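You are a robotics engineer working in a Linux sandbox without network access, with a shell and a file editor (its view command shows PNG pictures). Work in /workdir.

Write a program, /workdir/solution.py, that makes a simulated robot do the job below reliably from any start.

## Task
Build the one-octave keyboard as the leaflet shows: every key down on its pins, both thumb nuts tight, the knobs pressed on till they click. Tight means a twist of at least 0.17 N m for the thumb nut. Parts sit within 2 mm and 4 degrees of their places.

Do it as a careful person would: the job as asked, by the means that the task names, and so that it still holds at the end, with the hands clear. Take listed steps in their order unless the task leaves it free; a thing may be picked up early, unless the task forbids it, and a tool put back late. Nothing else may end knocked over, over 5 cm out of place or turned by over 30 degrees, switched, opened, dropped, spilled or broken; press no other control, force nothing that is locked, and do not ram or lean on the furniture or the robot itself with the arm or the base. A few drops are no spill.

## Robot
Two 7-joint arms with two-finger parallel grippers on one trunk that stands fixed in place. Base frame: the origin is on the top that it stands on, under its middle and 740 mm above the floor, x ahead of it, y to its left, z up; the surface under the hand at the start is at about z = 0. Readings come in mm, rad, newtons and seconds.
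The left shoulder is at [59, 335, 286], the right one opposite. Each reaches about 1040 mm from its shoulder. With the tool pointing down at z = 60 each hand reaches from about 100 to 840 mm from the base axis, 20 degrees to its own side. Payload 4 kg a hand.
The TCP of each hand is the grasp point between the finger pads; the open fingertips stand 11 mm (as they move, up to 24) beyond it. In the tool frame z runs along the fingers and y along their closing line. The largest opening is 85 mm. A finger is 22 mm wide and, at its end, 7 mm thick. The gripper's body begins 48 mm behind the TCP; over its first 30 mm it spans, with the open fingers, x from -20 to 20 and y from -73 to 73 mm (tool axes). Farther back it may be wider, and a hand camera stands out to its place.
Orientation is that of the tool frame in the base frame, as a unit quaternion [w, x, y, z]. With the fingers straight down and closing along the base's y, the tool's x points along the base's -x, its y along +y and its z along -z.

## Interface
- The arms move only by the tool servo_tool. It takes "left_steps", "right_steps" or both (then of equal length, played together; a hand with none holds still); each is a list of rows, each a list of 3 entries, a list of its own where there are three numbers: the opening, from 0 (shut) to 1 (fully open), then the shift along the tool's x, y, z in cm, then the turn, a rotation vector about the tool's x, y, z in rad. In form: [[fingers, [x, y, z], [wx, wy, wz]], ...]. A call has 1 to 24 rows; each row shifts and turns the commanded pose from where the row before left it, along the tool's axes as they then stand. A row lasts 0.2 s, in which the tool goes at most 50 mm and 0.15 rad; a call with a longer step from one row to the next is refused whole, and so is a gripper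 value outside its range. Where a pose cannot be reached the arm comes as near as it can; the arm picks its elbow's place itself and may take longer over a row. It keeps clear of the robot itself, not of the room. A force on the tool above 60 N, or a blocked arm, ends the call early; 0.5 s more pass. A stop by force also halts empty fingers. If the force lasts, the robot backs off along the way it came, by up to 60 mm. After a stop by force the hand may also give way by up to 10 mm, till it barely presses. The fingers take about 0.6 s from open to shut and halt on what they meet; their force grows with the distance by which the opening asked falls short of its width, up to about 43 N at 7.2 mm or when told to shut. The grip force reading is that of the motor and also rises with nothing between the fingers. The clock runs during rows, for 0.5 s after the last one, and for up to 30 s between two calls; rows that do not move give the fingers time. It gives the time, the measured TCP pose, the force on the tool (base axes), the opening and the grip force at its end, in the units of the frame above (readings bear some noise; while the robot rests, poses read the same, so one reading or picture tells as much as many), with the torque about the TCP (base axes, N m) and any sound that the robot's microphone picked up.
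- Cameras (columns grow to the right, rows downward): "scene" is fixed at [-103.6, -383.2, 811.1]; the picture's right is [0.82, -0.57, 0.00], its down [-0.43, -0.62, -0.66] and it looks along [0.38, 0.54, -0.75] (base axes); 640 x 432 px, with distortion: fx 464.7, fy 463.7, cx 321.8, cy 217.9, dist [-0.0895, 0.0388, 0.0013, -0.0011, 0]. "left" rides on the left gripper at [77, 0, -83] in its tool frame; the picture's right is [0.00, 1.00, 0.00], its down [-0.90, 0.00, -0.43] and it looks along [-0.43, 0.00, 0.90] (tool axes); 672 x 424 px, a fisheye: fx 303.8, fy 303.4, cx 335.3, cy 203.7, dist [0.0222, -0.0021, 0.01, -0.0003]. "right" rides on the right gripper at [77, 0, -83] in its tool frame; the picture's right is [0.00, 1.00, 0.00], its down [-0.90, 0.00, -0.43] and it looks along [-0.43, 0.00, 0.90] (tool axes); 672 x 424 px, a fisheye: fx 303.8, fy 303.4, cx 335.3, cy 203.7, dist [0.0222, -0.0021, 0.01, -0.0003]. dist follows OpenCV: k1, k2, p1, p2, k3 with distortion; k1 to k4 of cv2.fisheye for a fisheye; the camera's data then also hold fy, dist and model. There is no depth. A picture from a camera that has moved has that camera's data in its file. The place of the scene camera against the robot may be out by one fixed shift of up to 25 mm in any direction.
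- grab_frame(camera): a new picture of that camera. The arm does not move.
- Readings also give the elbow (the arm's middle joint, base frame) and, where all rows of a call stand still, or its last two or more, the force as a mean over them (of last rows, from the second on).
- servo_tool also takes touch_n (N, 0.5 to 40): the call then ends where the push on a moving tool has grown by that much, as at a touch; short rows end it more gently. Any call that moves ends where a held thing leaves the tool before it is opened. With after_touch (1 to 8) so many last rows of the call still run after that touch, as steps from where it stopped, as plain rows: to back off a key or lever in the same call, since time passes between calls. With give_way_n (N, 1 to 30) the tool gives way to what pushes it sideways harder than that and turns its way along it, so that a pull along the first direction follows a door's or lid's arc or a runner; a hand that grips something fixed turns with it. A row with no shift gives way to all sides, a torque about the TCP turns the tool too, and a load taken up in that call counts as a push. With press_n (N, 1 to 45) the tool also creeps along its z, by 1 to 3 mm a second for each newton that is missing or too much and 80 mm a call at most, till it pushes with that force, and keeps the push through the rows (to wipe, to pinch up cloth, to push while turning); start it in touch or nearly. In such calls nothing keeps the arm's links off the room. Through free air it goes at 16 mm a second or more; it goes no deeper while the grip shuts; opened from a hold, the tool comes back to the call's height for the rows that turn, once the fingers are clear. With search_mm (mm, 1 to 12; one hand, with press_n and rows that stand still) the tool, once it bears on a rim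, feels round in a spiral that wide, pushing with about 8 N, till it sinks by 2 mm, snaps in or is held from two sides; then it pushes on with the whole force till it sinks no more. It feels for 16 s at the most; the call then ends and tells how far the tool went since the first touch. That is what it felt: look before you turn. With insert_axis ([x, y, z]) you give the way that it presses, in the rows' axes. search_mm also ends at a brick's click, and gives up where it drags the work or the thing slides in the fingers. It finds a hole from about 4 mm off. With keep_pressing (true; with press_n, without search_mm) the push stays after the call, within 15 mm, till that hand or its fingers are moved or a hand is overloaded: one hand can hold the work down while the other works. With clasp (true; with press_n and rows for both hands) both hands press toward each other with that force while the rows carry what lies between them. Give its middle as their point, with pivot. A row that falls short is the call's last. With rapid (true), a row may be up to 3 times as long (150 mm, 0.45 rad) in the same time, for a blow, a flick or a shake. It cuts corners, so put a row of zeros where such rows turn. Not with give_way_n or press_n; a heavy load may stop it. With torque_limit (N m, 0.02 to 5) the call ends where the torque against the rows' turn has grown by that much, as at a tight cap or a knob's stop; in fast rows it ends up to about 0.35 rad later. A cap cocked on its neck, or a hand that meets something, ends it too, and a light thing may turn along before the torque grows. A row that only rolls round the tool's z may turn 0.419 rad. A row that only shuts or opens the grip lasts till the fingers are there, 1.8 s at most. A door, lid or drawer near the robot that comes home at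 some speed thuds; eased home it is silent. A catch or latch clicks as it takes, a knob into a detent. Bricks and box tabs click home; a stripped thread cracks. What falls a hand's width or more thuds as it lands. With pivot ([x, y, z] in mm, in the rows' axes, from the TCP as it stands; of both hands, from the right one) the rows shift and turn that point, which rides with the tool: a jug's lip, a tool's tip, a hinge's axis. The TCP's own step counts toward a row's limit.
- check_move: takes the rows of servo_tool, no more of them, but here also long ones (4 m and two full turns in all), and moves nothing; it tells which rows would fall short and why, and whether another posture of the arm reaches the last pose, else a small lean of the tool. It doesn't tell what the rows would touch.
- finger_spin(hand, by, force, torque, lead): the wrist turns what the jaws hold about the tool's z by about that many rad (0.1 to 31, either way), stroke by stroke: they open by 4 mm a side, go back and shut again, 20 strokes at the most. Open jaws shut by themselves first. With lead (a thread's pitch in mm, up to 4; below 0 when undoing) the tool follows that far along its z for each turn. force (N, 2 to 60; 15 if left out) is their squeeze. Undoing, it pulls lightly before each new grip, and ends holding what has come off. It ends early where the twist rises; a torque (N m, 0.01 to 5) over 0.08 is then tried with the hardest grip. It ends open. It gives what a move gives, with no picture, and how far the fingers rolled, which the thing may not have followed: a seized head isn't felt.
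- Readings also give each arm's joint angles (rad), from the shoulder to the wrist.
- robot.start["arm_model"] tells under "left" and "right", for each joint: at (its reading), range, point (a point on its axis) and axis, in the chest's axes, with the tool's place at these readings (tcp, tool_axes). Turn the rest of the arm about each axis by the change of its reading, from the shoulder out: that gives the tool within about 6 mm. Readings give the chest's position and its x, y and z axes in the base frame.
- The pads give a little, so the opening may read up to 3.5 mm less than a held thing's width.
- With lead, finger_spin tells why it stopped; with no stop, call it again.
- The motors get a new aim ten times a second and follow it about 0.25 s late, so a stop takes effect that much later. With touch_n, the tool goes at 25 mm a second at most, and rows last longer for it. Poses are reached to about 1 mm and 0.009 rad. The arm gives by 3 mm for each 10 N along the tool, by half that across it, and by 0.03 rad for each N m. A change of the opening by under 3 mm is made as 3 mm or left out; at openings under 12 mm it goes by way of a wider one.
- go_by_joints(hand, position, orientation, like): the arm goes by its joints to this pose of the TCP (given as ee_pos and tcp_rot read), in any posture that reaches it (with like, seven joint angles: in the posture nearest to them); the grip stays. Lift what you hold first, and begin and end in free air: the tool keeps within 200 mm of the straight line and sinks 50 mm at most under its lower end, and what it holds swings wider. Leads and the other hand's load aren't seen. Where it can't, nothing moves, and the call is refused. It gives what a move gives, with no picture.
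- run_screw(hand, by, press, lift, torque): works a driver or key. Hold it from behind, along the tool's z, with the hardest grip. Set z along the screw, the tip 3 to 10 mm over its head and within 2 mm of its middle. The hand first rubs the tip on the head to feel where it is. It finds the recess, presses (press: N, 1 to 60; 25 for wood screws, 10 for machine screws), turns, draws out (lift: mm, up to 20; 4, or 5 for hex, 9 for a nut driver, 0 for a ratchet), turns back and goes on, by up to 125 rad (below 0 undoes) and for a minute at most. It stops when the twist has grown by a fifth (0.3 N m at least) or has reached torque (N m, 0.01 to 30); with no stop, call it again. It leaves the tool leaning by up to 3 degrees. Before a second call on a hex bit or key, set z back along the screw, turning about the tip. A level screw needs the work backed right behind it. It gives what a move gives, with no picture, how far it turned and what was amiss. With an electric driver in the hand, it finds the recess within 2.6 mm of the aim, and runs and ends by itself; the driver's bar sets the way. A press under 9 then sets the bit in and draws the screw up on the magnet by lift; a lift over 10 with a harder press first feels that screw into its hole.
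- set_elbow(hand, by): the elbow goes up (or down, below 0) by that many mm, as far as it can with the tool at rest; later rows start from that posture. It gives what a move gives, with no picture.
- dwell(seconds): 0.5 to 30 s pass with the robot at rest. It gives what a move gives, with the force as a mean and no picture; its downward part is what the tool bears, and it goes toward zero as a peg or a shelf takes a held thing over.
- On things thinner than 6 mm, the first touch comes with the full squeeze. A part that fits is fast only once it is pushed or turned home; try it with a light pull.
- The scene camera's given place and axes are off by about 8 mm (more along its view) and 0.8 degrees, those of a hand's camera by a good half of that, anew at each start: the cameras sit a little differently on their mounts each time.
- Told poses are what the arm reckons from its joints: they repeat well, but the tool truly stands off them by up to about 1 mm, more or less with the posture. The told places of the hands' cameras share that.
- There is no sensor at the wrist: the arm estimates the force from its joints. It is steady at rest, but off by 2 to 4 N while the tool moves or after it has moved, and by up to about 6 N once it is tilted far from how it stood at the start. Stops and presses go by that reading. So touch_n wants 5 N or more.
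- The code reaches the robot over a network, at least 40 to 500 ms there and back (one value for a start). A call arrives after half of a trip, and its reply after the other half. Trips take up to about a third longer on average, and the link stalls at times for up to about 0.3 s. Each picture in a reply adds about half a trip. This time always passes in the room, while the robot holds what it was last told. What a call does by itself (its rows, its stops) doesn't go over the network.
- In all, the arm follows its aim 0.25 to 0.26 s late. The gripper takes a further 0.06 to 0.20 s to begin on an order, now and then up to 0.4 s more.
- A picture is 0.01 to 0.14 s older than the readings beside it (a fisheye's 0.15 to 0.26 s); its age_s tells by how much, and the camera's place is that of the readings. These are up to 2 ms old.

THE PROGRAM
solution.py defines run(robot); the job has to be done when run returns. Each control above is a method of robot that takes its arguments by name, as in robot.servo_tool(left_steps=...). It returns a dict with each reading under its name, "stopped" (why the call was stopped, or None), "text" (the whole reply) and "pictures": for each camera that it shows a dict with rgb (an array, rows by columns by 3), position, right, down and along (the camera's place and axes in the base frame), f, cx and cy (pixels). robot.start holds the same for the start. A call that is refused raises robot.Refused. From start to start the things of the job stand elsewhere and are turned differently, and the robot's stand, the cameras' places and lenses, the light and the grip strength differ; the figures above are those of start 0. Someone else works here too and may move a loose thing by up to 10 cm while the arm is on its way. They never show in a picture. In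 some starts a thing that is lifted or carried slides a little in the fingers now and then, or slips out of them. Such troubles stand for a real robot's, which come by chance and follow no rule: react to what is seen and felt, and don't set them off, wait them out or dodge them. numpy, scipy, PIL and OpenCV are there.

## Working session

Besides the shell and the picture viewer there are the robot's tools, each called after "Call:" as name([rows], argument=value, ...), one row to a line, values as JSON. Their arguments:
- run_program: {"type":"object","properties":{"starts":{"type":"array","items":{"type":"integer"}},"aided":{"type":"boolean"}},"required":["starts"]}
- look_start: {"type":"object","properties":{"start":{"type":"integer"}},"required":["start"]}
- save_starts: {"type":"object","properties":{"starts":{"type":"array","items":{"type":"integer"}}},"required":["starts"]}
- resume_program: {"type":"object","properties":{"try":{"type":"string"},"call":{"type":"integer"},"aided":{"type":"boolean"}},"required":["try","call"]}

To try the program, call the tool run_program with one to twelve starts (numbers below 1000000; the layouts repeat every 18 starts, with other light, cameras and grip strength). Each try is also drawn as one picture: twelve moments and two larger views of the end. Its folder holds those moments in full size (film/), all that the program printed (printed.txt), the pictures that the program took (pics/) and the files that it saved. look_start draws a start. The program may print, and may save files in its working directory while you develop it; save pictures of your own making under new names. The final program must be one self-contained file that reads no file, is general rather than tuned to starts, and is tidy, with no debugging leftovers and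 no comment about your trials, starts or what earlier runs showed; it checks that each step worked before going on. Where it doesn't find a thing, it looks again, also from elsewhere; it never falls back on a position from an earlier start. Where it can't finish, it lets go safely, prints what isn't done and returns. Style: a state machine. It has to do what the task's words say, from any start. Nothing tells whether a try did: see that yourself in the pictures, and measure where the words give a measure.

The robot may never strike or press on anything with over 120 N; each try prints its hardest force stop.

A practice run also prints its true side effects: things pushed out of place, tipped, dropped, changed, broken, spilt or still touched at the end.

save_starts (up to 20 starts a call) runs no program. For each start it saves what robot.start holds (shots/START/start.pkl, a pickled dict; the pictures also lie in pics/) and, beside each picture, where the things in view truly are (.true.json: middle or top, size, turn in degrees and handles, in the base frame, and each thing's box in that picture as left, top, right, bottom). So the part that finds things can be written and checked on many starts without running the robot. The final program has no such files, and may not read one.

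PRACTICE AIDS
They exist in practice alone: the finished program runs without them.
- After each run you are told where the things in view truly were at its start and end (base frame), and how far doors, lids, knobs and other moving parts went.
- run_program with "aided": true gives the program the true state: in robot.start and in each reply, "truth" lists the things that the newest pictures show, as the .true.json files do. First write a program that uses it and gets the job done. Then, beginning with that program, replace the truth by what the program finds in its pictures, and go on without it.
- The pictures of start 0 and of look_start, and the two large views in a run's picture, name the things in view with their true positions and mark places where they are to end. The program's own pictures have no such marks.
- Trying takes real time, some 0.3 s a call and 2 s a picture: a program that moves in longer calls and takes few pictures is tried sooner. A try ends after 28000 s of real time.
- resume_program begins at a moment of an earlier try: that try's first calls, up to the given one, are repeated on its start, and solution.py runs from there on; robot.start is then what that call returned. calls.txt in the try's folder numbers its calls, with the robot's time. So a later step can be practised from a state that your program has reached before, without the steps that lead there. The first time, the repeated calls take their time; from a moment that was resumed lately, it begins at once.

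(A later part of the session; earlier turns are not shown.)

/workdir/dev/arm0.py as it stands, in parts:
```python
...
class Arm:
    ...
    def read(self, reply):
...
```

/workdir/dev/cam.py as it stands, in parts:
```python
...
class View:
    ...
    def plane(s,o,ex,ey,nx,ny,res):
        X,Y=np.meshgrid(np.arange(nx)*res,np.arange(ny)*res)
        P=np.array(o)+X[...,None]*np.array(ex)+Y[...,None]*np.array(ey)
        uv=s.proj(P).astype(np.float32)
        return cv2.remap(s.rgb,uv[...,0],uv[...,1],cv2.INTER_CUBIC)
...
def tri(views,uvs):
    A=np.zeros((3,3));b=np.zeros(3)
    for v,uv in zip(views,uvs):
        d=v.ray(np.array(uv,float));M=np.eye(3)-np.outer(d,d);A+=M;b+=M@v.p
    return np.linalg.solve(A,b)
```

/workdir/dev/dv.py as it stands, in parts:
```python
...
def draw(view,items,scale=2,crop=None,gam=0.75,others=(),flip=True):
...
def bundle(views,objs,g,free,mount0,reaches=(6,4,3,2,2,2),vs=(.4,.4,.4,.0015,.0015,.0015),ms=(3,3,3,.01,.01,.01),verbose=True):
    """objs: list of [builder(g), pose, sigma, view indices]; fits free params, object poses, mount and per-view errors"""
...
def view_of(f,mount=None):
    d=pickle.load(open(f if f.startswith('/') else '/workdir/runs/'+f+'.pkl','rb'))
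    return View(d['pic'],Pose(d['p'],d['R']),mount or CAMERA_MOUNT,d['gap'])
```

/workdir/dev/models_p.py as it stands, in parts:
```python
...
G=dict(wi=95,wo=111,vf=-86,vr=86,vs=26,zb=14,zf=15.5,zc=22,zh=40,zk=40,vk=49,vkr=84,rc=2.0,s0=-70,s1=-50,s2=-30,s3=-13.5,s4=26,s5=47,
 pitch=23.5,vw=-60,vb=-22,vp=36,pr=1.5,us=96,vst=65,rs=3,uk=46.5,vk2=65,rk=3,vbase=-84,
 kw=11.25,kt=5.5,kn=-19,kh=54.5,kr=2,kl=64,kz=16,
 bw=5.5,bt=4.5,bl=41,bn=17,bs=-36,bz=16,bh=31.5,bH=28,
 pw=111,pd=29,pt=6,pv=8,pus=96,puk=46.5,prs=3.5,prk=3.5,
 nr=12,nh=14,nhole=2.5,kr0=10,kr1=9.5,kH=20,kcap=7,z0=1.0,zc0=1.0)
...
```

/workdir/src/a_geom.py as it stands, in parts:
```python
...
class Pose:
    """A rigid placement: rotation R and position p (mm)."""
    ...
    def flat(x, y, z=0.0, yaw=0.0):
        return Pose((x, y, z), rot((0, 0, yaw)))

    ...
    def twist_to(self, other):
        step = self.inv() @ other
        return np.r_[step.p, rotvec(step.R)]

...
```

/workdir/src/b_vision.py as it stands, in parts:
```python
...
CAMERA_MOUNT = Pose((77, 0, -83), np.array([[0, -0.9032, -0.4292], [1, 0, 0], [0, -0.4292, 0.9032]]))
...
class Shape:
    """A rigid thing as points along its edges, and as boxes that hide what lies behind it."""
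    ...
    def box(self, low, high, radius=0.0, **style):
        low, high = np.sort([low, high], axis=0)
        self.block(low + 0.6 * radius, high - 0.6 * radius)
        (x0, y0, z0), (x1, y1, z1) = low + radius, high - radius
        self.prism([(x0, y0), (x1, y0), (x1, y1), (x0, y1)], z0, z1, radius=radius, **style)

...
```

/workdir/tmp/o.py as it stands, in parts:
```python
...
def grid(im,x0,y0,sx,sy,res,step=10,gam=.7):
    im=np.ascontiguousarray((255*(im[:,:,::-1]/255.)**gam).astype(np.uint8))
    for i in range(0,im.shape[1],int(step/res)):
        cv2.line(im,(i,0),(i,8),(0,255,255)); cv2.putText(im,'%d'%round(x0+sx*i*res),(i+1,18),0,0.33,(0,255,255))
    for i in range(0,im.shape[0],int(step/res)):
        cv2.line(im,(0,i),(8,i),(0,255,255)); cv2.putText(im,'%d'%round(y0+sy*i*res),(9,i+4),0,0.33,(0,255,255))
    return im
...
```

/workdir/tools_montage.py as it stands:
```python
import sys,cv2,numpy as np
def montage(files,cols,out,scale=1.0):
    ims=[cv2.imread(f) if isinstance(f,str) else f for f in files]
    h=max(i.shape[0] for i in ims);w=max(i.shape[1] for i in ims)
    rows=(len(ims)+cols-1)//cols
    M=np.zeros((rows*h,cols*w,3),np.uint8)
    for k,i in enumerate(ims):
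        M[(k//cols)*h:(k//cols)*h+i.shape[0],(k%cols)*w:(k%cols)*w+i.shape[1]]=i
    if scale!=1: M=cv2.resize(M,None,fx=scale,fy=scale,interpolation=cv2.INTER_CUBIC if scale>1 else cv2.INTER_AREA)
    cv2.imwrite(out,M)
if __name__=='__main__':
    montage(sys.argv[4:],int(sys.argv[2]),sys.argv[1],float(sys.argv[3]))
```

View /workdir/tmp/a.png

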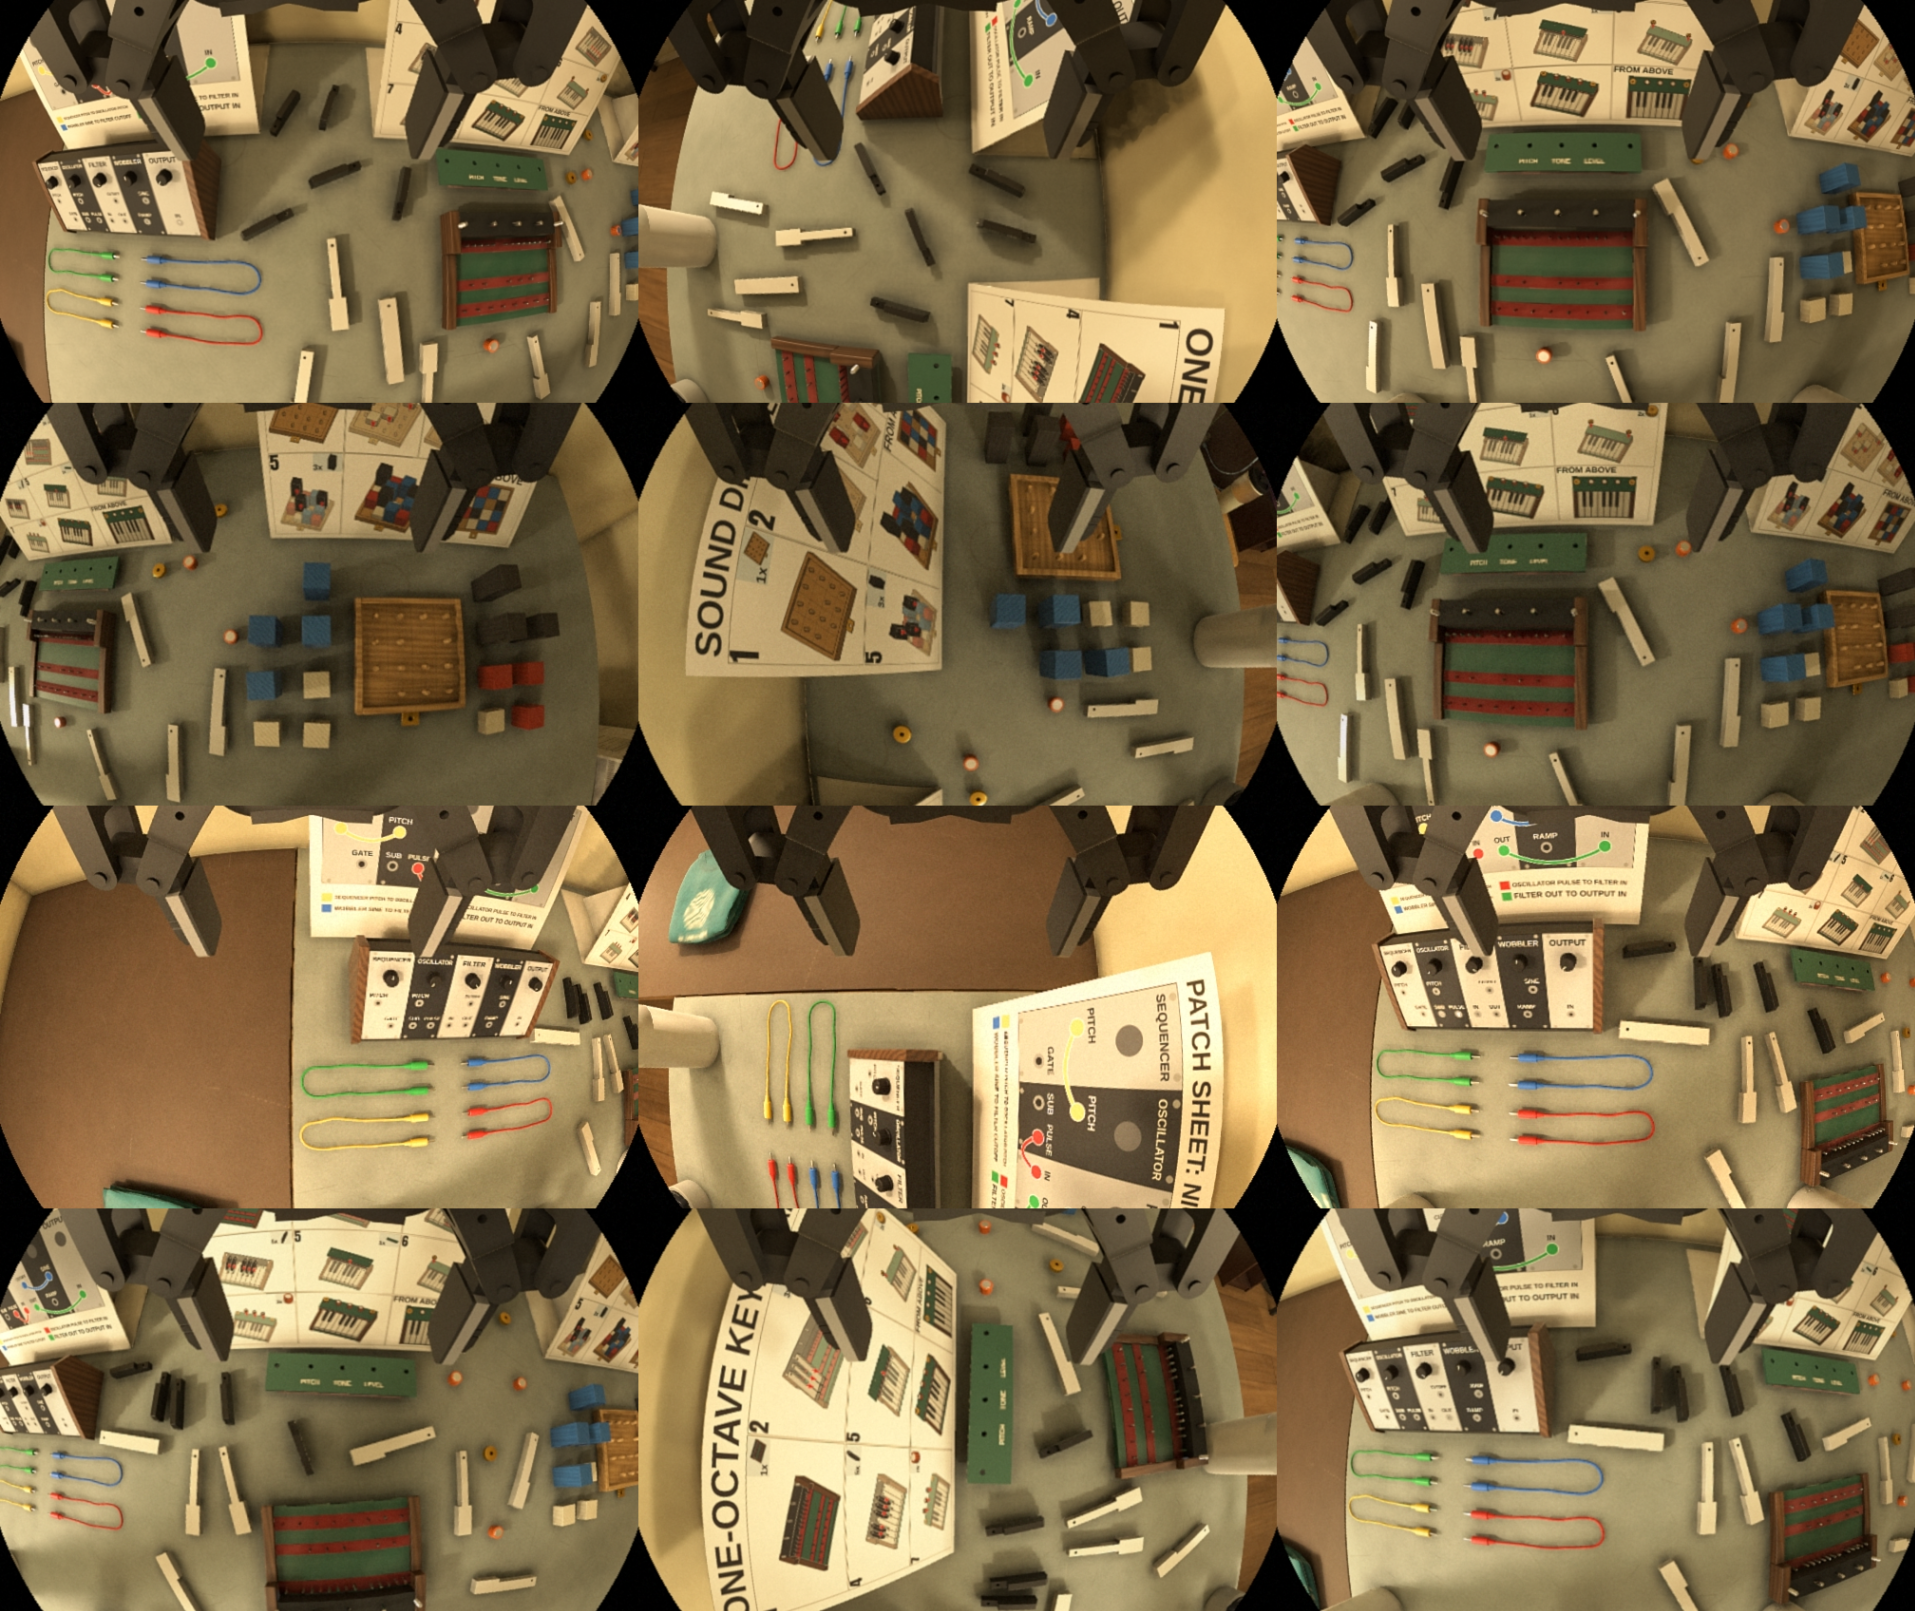

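```bash
cd /workdir; cat >> dev/models_p.py <<'E'
G.update(wi=94.5,wo=111,vf=-85.7,vr=86.3,vs=25,zb=15.7,zf=17.2,zc=23.4,zh=40.7,zk=40.5,vk=48.8,vkr=83.5,rc=2.7,s1=-50,s2=-30,s3=-14,s4=26,s5=46,vw=-60,vb=-22,vp=35.8,us=96,vst=64,rs=3.1,uk=46,vk2=63.6,rk=2.4,vbase=-83.3,
 kw=11.4,kt=5.75,kn=-19,kh=54,kr=1.8,bw=5.3,bt=4.85,bl=40.4,bn=17.7,bs=-35.2,bh=30.7,pv=9,pus=96,puk=46,prs=3.3,prk=3.1,zc0=2.5,
 fh=42.6,ft=7,fx=11,fx2=-11,fz=11,fz0=-26.5)
def pads_shape(g=G):
    s=Shape(1.5)
    for d in(-1,1):
        s.box((g['fx2'],d*g['fh'],g['fz0']),(g['fx'],d*(g['fh']+g['ft']),g['fz']))
    return s
E
cat > tmp/g3.py <<'E'
exec(open('/workdir/dev/dv.py').read()); exec(open('/workdir/dev/models_p.py').read())
F=lambda x,y,yaw,z=0:Pose.flat(x,y,z,math.radians(yaw))
out={};ims=[]
for s in (0,1):
  for h in 'lr':
    V=[view_of('004_start%d/%s%s'%(s,h,n)) for n in('s2','c0','c1','c2')]
    g,poses,mount=bundle(V,[[case_shape,F(330,80,-90),[2,2,.3,.0003,.0003,.01],range(4)]],G,[],CAMERA_MOUNT,reaches=(14,10,7,4,3,2,2))
    out[s,h]=mount
    # fingers
    gg=dict(G); free='fh ft fx fx2 fz fz0'.split()
    W=[view_of('004_start%d/%s%s'%(s,h,n)) for n in('s0','s1','s2','c0','c1','c2')]
    for v in W: v.tool=Pose(); v.behind_hand=lambda p:np.zeros(len(p),bool)
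    gg,ps,_=bundle(W,[[pads_shape,Pose(),[.001,1,.001,.005,.00001,.005],range(6)]],gg,free,mount,vs=[1e-6]*6,ms=[1e-6]*6,reaches=(6,4,3,2,2))
    ims.append(draw(W[3],[(pads_shape(gg),ps[0])],crop=((0,0,-5),900,330)))
pickle.dump({k:CAMERA_MOUNT.twist_to(m) for k,m in out.items()},open('/workdir/tmp/mounts.pkl','wb'))
montage(ims,2,'/workdir/tmp/a.png')
E
python3 tmp/g3.py | grep -v '^$'
```

```text
n 3123 med 0.18576639187078892
mount [-1.725 -1.557  1.019 -9.509  2.813  4.749] view rms [0.089 0.116 0.165 0.287 0.575 0.728]
[329.755  80.245   0.025] -90.14 0.0 | 
n 1440 med 0.11786283204511563
fh=42.82(0.40), ft=6.68(0.07), fx=10.84(0.63), fx2=-10.98(0.83), fz=10.88(0.86), fz0=-26.61(0.51)
mount [-0. -0.  0.  0.  0. -0.] view rms [0. 0. 0. 0. 0. 0.]
[-0.     0.176 -0.   ] 0.14 0.04 | 
n 3265 med 0.23878029019064378
mount [ 1.264  0.227  5.748  2.093  2.92  -7.127] view rms [0.047 0.056 0.135 0.298 0.519 0.732]
[330.513  79.829   0.039] -90.0 0.0 | 
n 1440 med 0.17524202742917458
fh=42.86(0.42), ft=6.81(0.08), fx=10.82(0.62), fx2=-10.89(0.83), fz=10.89(0.87), fz0=-26.52(0.50)
mount [-0. -0.  0.  0. -0. -0.] view rms [0. 0. 0. 0. 0. 0.]
[-0.    0.33 -0.  ] 0.05 0.02 | 
n 3083 med 0.1721889651154297
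mount [-7.042  1.23   5.73  -3.12   3.543 -1.154] view rms [0.044 0.053 0.067 0.3   0.455 0.444]
[330.007  79.272   0.044] -90.15 0.0 | 
n 1440 med 0.1288302553241466
fh=42.81(0.42), ft=6.71(0.08), fx=11.12(0.61), fx2=-10.69(0.82), fz=11.14(0.87), fz0=-26.28(0.51)
mount [-0.  0. -0.  0.  0. -0.] view rms [0. 0. 0. 0. 0. 0.]
[0.    0.145 0.   ] 0.1 0.02 | 
n 3316 med 0.20252845799447217
mount [-2.82  -3.117  0.916 -1.91  -1.926 -1.448] view rms [0.088 0.09  0.177 0.215 0.626 0.491]
[330.283  79.885   0.03 ] -90.14 0.0 | 
n 1440 med 0.14668894463422674
fh=42.84(0.40), ft=6.78(0.08), fx=10.68(0.64), fx2=-11.06(0.84), fz=10.74(0.85), fz0=-26.73(0.50)
mount [ 0. -0.  0.  0.  0. -0.] view rms [0. 0. 0. 0. 0. 0.]
[-0.    -0.006 -0.   ] 0.07 0.0 | 
```

View /workdir/tmp/a.png

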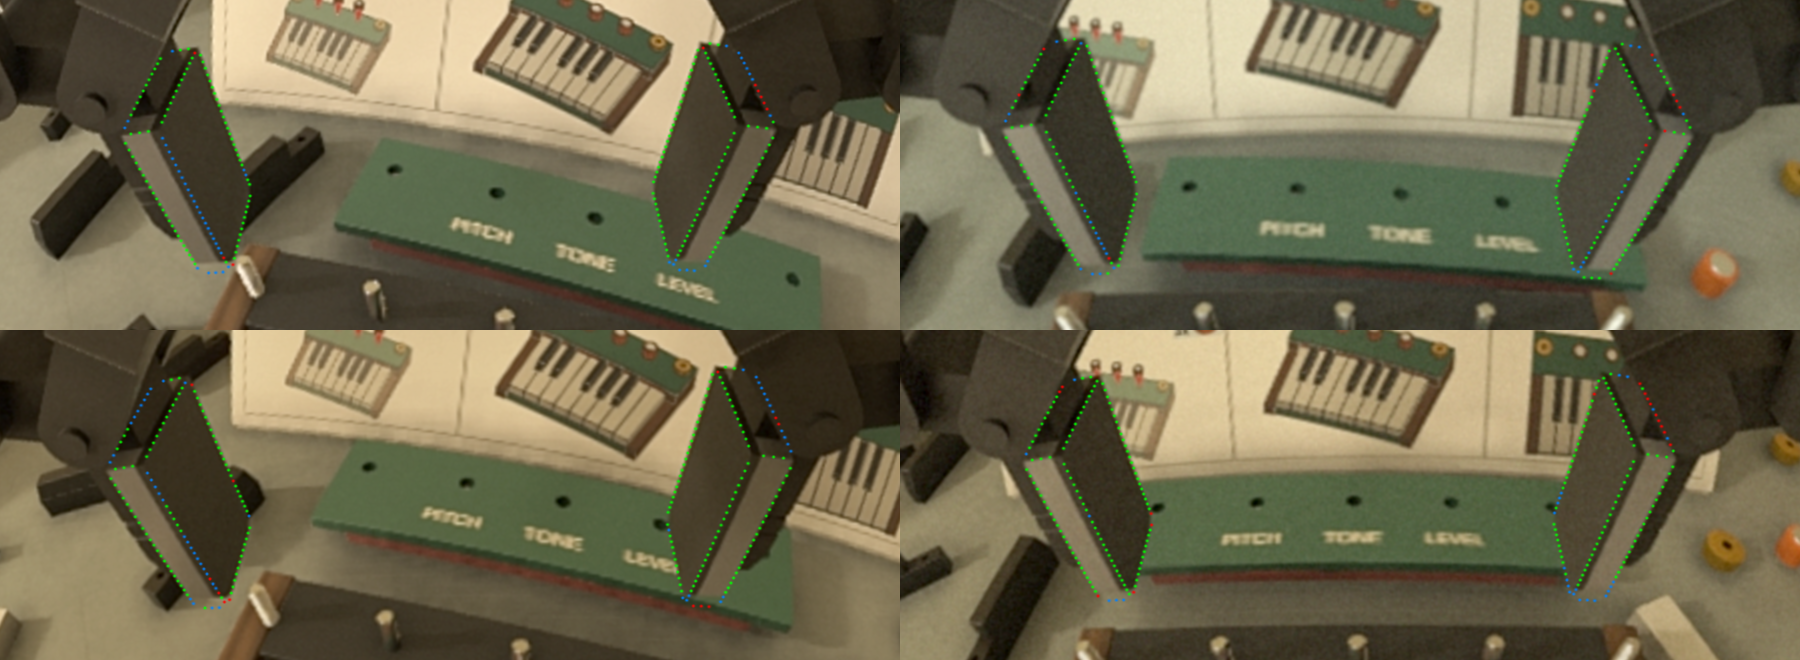

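```bash
cd /workdir; cat > tmp/o2.py <<'E'
import sys; sys.path.insert(0,'/workdir/tmp')
import o
from o import *
d=np.array([1.22,0.518,5.297,5.4e-3,1.3e-3,-7.9e-3])
c4=V('003_start0/c4',d);c6=V('003_start0/c6',d);c8=V('003_start0/c8',d);c3=V('003_start0/c3',d);c1=V('003_start0/c1',d)
def front(v,vv,u0,z0,w=60,h=30,res=.1): return grid(v.plane([329.9+vv,79.7-u0,z0],[0,-1,0],[0,0,-1],int(w/res),int(h/res),res),u0,z0,1,-1,res,5)
def sid(v,u,v0,z0,w=60,h=30,res=.1): return grid(v.plane([329.9+v0,79.7-u,z0],[1,0,0],[0,0,-1],int(w/res),int(h/res),res),v0,z0,1,-1,res,5)
k=V('002_start0/keysR',d)
print([ (tri([c1,k],[a,b])) for a,b in []])
ims=[front(c4,-60,-30,40),front(c4,-22,-10,40),front(c4,36,-10,40),front(c4,64,-10,65),sid(c6,96,35,65),front(c3,64,-10,65)]
ims+=[grid(c6.plane([440,-40,30],[1,0,0],[0,0,-1],600,300,.1),440,30,1,-1,.1,5),
 grid(k.plane([370,-40,20],[0,-1,0],[-1,0,0],600,300,.1),40,370,1,-1,.1,5),grid(k.plane([451,-230,14],[0,-1,0],[-1,0,0],600,300,.1),230,451,1,-1,.1,5)]
a=math.radians(-93.63);u=np.array([math.cos(a),math.sin(a),0]);t=np.array([-u[1],u[0],0])
for v,u0 in((V('003_start0/c2',d),-115),(c1,-30),(c1,55)): ims.append(grid(v.plane(np.array([467.4,54.2,30])-29*t+u0*u,u,[0,0,-1],600,300,.1),u0,30,1,-1,.1,5,.5))
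montage(ims,3,'/workdir/tmp/a.png')
E
python3 tmp/o2.py
```

```text
[]
```

View /workdir/tmp/a.png

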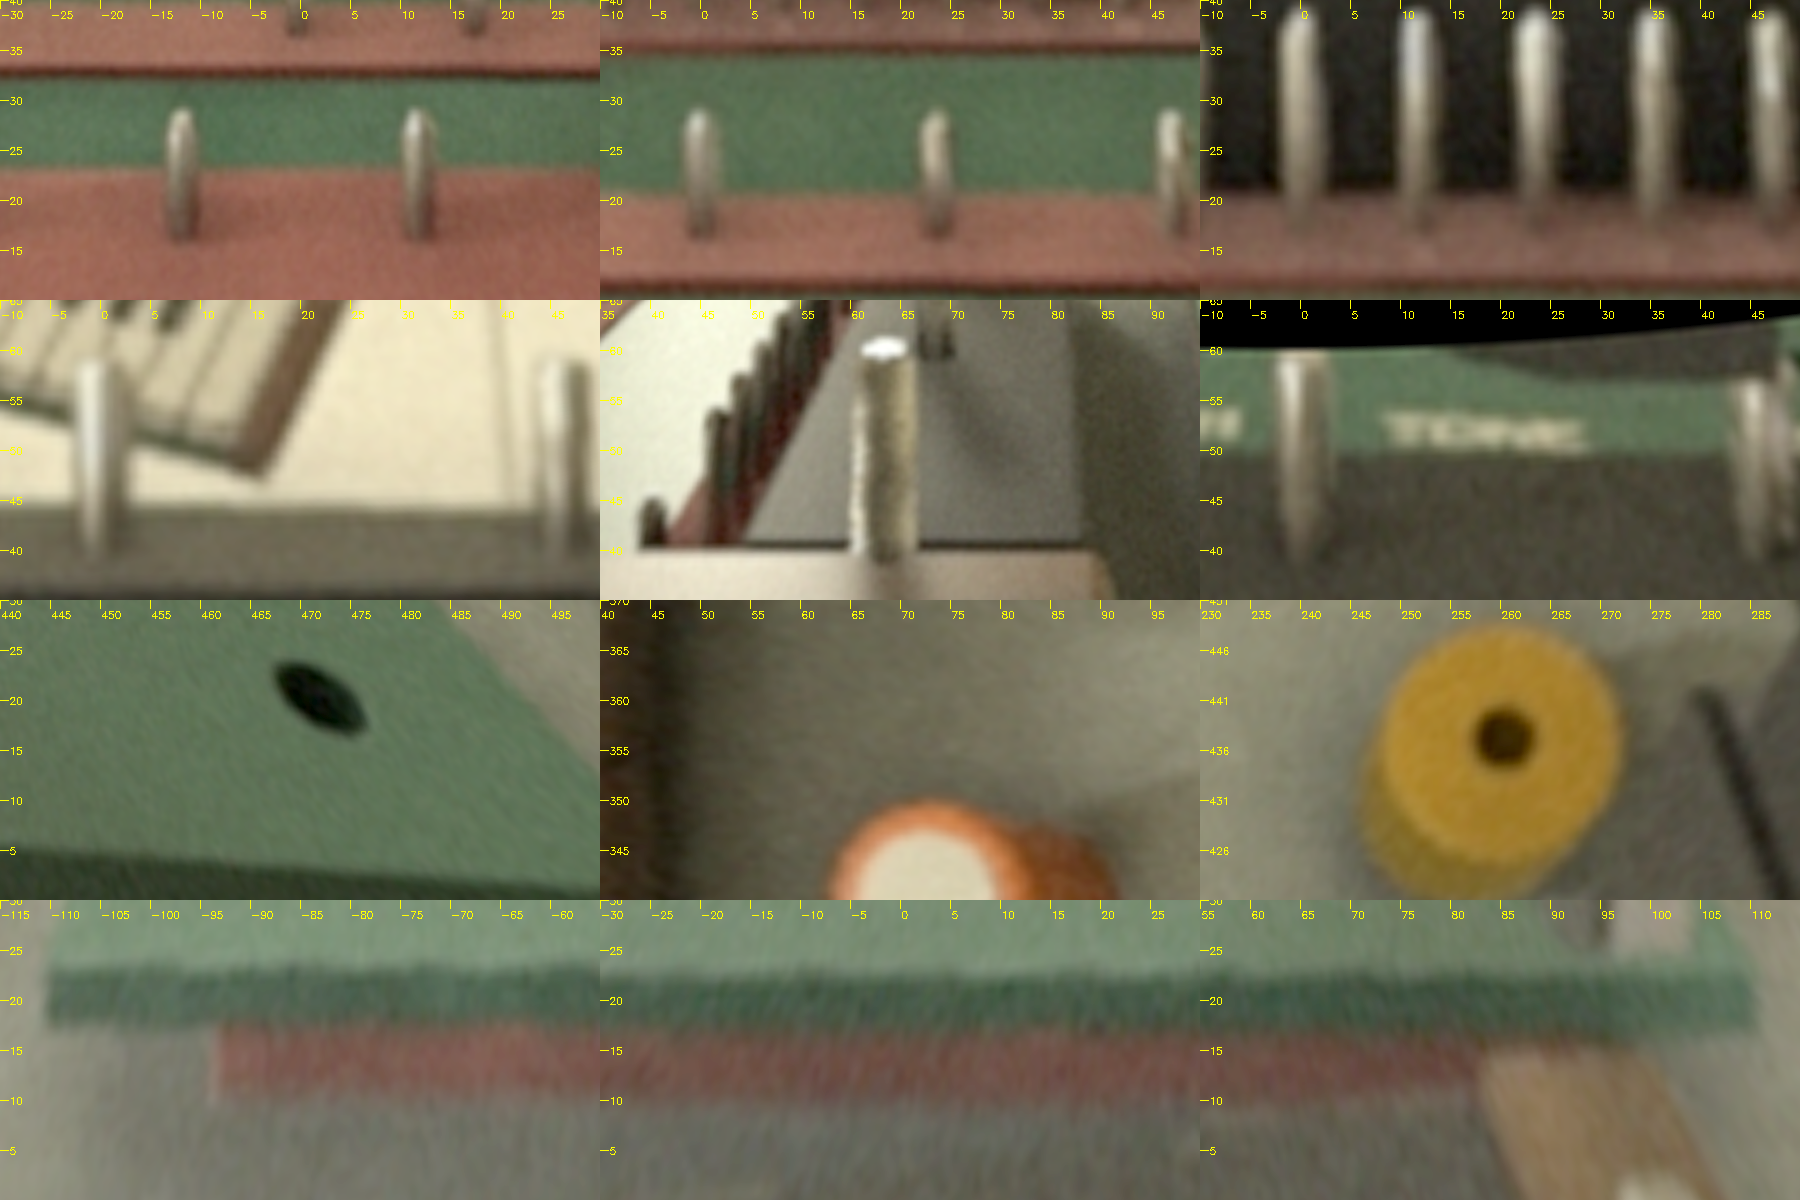

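```bash
cd /workdir; ls; ls src dev runs tmp; wc -l src/* dev/*
```

```text
dev
pics
runs
shots
solution.py
src
start0
tmp
tools_montage.py
dev:
arm0.py
base.py
cam.py
dv.py
geo_fit.py
models_p.py
survey1.py
survey2.py
survey3.py

runs:
002_start0
003_start0
004_start0
004_start1
004_start2

src:
a_geom.py
b_vision.py

tmp:
a.png
b.png
ba.npy
ba.py
c.png
g2.py
g3.py
geo.pkl
m1.png
m2.png
mounts.pkl
o.py
o2.py
t.py
   75 src/a_geom.py
  239 src/b_vision.py
  109 dev/arm0.py
   63 dev/base.py
   35 dev/cam.py
   64 dev/dv.py
  108 dev/geo_fit.py
   65 dev/models_p.py
   21 dev/survey1.py
   44 dev/survey2.py
   18 dev/survey3.py
  841 total
```

```bash
cd /workdir; cat src/a_geom.py src/b_vision.py
```

```text
import math
from dataclasses import dataclass, field

import cv2
import numpy as np
from scipy.spatial.transform import Rotation

# ---------------------------------------------------------------- poses


def vec(*values):
    return np.array(values, float)


def rot(vector):
    return cv2.Rodrigues(np.asarray(vector, float))[0]


def rotvec(matrix):
    return Rotation.from_matrix(matrix).as_rotvec()


def wrap(angle):
    return (angle + math.pi) % (2 * math.pi) - math.pi


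def norm(v):
    return np.linalg.norm(v, axis=-1)


def unit(v):
    return v / np.maximum(norm(v), 1e-12)[..., None]


class Pose:
    """A rigid placement: rotation R and position p (mm)."""

    def __init__(self, p=(0, 0, 0), R=None):
        self.p = np.array(p, float)
        self.R = np.eye(3) if R is None else np.array(R, float)

    @staticmethod
    def flat(x, y, z=0.0, yaw=0.0):
        return Pose((x, y, z), rot((0, 0, yaw)))

    def __matmul__(self, other):
        return Pose(self(other.p), self.R @ other.R)

    def __call__(self, points):
        return np.asarray(points, float) @ self.R.T + self.p

    def inv(self):
        return Pose(-self.R.T @ self.p, self.R.T)

    def nudged(self, twist):
        """Shifted and turned along its own axes."""
        return self @ Pose(twist[:3], rot(twist[3:]))

    def twist_to(self, other):
        step = self.inv() @ other
        return np.r_[step.p, rotvec(step.R)]

    def shifted(self, by):
        return Pose(self.p + by, self.R)

    def raised(self, by):
        return self.shifted((0, 0, by))

    @property
    def yaw(self):
        return math.atan2(self.R[1, 0] - self.R[0, 1], self.R[0, 0] + self.R[1, 1])

    @property
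    def tilt(self):
        return math.acos(min(1.0, max(-1.0, self.R[2, 2])))


# ---------------------------------------------------------------- cameras and edge fitting

CAMERA_MOUNT = Pose((77, 0, -83), np.array([[0, -0.9032, -0.4292], [1, 0, 0], [0, -0.4292, 0.9032]]))
PAD_LENGTH = 37.5


def tip_reach(gap):
    """How far the fingertips stand beyond the TCP at this opening."""
    return 24.1 - 13.0 * (gap / 85.0) ** 2.8


def hand_blocks(gap):
    """Boxes (tool frame) that enclose the gripper as its own camera sees it."""
    tip, half = tip_reach(gap), gap / 2
    sizes = [(12, half - 0.8, half + 8.5, tip - 40, tip + 1), (14, half + 1, half + 17, tip - 64, tip - 4),
             (20, min(half, 22) + 6, half + 37, -90, tip - 31), (36, 0, 60, -130, -66)]
    right = [[(-x, y0, z0), (x, y1, z1)] for x, y0, y1, z0, z1 in sizes]
    left = [[(-x, -y1, z0), (x, -y0, z1)] for x, y0, y1, z0, z1 in sizes]
    return np.array(right + left, float)


def blocked(points, eye, blocks, inset=0.0):
    """Which points are hidden from the eye by one of the boxes."""
    if len(blocks) == 0:
        return np.zeros(len(points), bool)
    way = eye - points
    way = np.where(abs(way) < 1e-9, 1e-9, way)[:, None]
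    a = (blocks[None, :, 0] + inset - points[:, None]) / way
    b = (blocks[None, :, 1] - inset - points[:, None]) / way
    enter, leave = np.minimum(a, b).max(2), np.maximum(a, b).min(2)
    return ((enter < leave) & (leave > 0) & (enter < 1)).any(1)


class View:
    """A picture of a hand's fisheye camera and where it was taken."""

    def __init__(self, picture, tool, mount, gap):
        self.image = np.asarray(picture["rgb"], np.float32)
        self.focal = vec(picture["f"], picture["fy"])
        self.centre = vec(picture["cx"], picture["cy"])
        self.dist = np.array(picture["dist"], float)
        self.tool, self.gap = tool, gap
        self.camera = tool @ mount

    def bend(self, angle):
        k, sq = self.dist, angle * angle
        return 1 + sq * (k[0] + sq * (k[1] + sq * (k[2] + sq * k[3])))

    def project(self, points):
        q = (np.asarray(points, float) - self.camera.p) @ self.camera.R
        off = np.maximum(np.hypot(q[..., 0], q[..., 1]), 1e-9)
        angle = np.minimum(np.arctan2(off, q[..., 2]), 1.5)
        return q[..., :2] * (angle * self.bend(angle) / off)[..., None] * self.focal + self.centre

    def rays(self, pixels):
        q = (np.asarray(pixels, float) - self.centre) / self.focal
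        radius = np.maximum(norm(q), 1e-9)
        angle = radius
        for _ in range(6):
            angle = radius / self.bend(angle)
        local = np.concatenate([q * (np.sin(angle) / radius)[..., None], np.cos(angle)[..., None]], -1)
        return local @ self.camera.R.T

    def at_height(self, pixels, z):
        rays = self.rays(pixels)
        return self.camera.p + rays * ((z - self.camera.p[2]) / np.minimum(rays[..., 2], -1e-3))[..., None]

    def inside(self, pixels, margin=4):
        height, width = self.image.shape[:2]
        return ((pixels[..., 0] > margin) & (pixels[..., 0] < width - 1 - margin) & (pixels[..., 1] > margin)
                & (pixels[..., 1] < height - 1 - margin) & (norm(pixels - self.centre) < 1.06 * self.focal[0]))

    def behind_hand(self, points):
        back = self.tool.inv()
        return blocked(back(points), back(self.camera.p), hand_blocks(self.gap))

    def sample(self, pixels, image=None):
        grid = np.atleast_3d(pixels[None] if pixels.ndim == 2 else pixels).astype(np.float32)
        out = cv2.remap(self.image if image is None else image, grid[..., 0], grid[..., 1], cv2.INTER_LINEAR,
                        borderMode=cv2.BORDER_REPLICATE)
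        return out[0] if pixels.ndim == 2 else out


PLAIN, REDNESS = 0, 1


class Shape:
    """A rigid thing as points along its edges, and as boxes that hide what lies behind it."""

    def __init__(self, spacing=2.5):
        self.spacing = spacing
        self.edges = np.zeros((0, 16))
        self.blocks = np.zeros((0, 2, 3))

    def add(self, points, along, face_a, face_b, radius=0.0, crease=True, colour=PLAIN, side=0):
        rows = np.zeros((len(points), 16))
        rows[:, 0:3], rows[:, 3:6], rows[:, 6:9], rows[:, 9:12] = points, along, face_a, face_b
        rows[:, 12:] = radius, crease and not radius, colour, side
        self.edges = np.vstack([self.edges, rows])

    def line(self, a, b, face_a, face_b, margin=1.0, **style):
        a, b = vec(*a), vec(*b)
        length = norm(b - a)
        if length > 2 * margin + 0.5:
            count = max(1, round((length - 2 * margin) / self.spacing))
            steps = margin + (np.arange(count) + 0.5) * (length - 2 * margin) / count
            self.add(a + steps[:, None] * (b - a) / length, (b - a) / length, face_a, face_b, **style)

    def block(self, low, high):
        self.blocks = np.concatenate([self.blocks, [np.sort([low, high], axis=0)]])

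    def prism(self, outline, start, end, axis=2, **style):
        """A counter-clockwise outline drawn out along an axis."""
        def place(a, b, c):
            return np.roll(vec(a, b, c), axis - 2)
        corners = np.array(outline, float)
        sides = unit(np.roll(corners, -1, 0) - corners)
        normals = [place(s[1], -s[0], 0) for s in sides]
        for i, (a, b) in enumerate(zip(corners, np.roll(corners, -1, 0))):
            self.line(place(*a, start), place(*b, start), normals[i], place(0, 0, -1), **style)
            self.line(place(*a, end), place(*b, end), normals[i], place(0, 0, 1), **style)
            if sides[i - 1] @ (sides[i][1], -sides[i][0]) > 0:
                self.line(place(*a, start), place(*a, end), normals[i - 1], normals[i], **style)

    def box(self, low, high, radius=0.0, **style):
        low, high = np.sort([low, high], axis=0)
        self.block(low + 0.6 * radius, high - 0.6 * radius)
        (x0, y0, z0), (x1, y1, z1) = low + radius, high - radius
        self.prism([(x0, y0), (x1, y0), (x1, y1), (x0, y1)], z0, z1, radius=radius, **style)

    def rod(self, x, y, radius, z0, z1, **style):
        for side in (-1, 1):
            self.line((x, y, z0), (x, y, z1), 0, 0, margin=0, radius=radius, side=side, **style)

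    def ring(self, x, y, z, radius, up=1, hole=False, count=32, **style):
        angles = (np.arange(count) + 0.5) * 2 * math.pi / count
        out = np.c_[np.cos(angles), np.sin(angles), np.zeros(count)]
        self.add((x, y, z) + radius * out, np.cross((0, 0, 1), out), (0, 0, up), (0, 0, up) if hole else out, **style)

    def outline(self, eye):
        """The edge points that show from the eye (own frame), their directions and their rows."""
        rows = self.edges
        points, along, face_a, face_b = rows[:, 0:3], rows[:, 3:6], rows[:, 6:9], rows[:, 9:12]
        radius, crease, side = rows[:, 12], rows[:, 13] > 0, rows[:, 15]
        sight = unit(eye - points)
        facing_a, facing_b = (face_a * sight).sum(1), (face_b * sight).sum(1)
        across = unit(np.cross(along, sight))
        sign = np.where(side != 0, side, np.sign((across * (face_a + face_b)).sum(1)))
        points = points + across * (sign * radius)[:, None]
        shows = (side != 0) | (facing_a * facing_b < 0) | (crease & (facing_a > 0.12) & (facing_b > 0.12))
        shows &= abs((along * sight).sum(1)) < 0.95
        index = np.flatnonzero(shows)
        index = index[~blocked(points[index], eye, self.blocks, 0.25)]
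        return points[index], along[index], index


def find_edges(view, pixels, normals, colours, reach):
    """For each point, the offset along its normal to the best edge near it, and that edge's strength."""
    steps = np.arange(-reach - 2.5, reach + 2.51, 0.5)
    line = pixels[:, None] + normals[:, None] * steps[None, :, None]
    along = normals[:, None, ::-1] * (1, -1)
    profile = sum(view.sample(line + k * along) for k in (-1.2, 0, 1.2)) / 3
    profile = 16 * np.sqrt(profile + 8)
    red = colours == REDNESS
    profile[red] = (profile[red, :, 0] - profile[red, :, 1])[..., None] * 0.8
    slope = norm(2 * (profile[:, 4:] - profile[:, :-4]) + 2 * (profile[:, 3:-1] - profile[:, 1:-3])) / 6
    steps = steps[3:-3]
    before, here, after = slope[:, :-2], slope[:, 1:-1], slope[:, 2:]
    merit = np.where((here > before) & (here >= after), np.sqrt(here) * np.exp(-1.5 * (steps / reach) ** 2), 0)
    best = np.arange(len(pixels)), merit.argmax(1)
    curve = np.minimum(before[best] - 2 * here[best] + after[best], -1e-6)
    offset = steps[best[1]] + np.clip(0.25 * (before[best] - after[best]) / curve, -0.25, 0.25)
    return offset, np.where(merit[best] > 0, here[best], 0)


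@dataclass
class Edges:
    """Edge points of a shape (own frame) matched with points of a picture."""
    view: View
    points: np.ndarray
    normals: np.ndarray
    found: np.ndarray
    trust: np.ndarray
    index: np.ndarray

    def misses(self, pose):
        return ((self.view.project(pose(self.points)) - self.found) * self.normals).sum(1)


def match_edges(view, shape, pose, reach, others=()):
    points, along, index = shape.outline(pose.inv()(view.camera.p))
    world = pose(points)
    pixels = view.project(world)
    keep = view.inside(pixels) & ~view.behind_hand(world)
    for other, place in others:
        back = place.inv()
        keep &= ~blocked(back(world), back(view.camera.p), other.blocks, -0.8)
    points, along, index, pixels = points[keep], along[keep], index[keep], pixels[keep]
    if len(points) == 0:
        return Edges(view, points, pixels, pixels, np.zeros(0), index)
    normals = unit(view.project(pose(points + 0.1 * along)) - pixels)[:, ::-1] * (-1, 1)
    offset, strength = find_edges(view, pixels, normals, shape.edges[index, 14], reach)
    trust = np.clip((strength - 4) / 8, 0, 1)
    return Edges(view, points, normals, pixels + normals * offset[:, None], trust, index)


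@dataclass
class Fit:
    pose: Pose
    support: float      # share of the edge points in view that lie on an edge of the picture
    count: int          # how many do
    spread: np.ndarray  # standard deviations of the pose, own axes


def fit_shape(views, shape, guess, sigma, reaches=(8, 5, 3, 2), others=(), start=None):
    """Moves a shape from a guess (good to sigma, own axes) until its edges lie on those in the pictures."""
    sigma = np.array(sigma, float)
    twist = np.zeros(6) if start is None else guess.twist_to(start)
    probes = np.diag(vec(0.05, 0.05, 0.05, 1e-3, 1e-3, 1e-3))
    for reach in reaches:
        pose = guess.nudged(twist)
        matches = [match_edges(view, shape, pose, reach, others) for view in views]

        def misses(at):
            return np.concatenate([m.misses(guess.nudged(at)) for m in matches])
        base = misses(twist)
        trust = np.concatenate([m.trust for m in matches])
        jacobian = np.array([(misses(twist + probe) - base) / probe.sum() for probe in probes]).T * sigma
        step = np.zeros(6)
        for scale in np.geomspace(0.6, 0.2, 6) * reach:
            weight = trust / (1 + ((base + jacobian @ step) / scale) ** 2) ** 2 / max(1.0, 0.3 * reach) ** 2
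            normal = jacobian.T @ (jacobian * weight[:, None]) + np.eye(6)
            step = -np.linalg.solve(normal, jacobian.T @ (weight * base) + twist / sigma)
        twist = twist + step * sigma
    good = trust * (abs(base + jacobian @ step) < 0.9)
    return Fit(guess.nudged(twist), good.sum() / max(len(good), 1), int(good.sum()),
               np.sqrt(np.diag(np.linalg.inv(normal))) * sigma)
```

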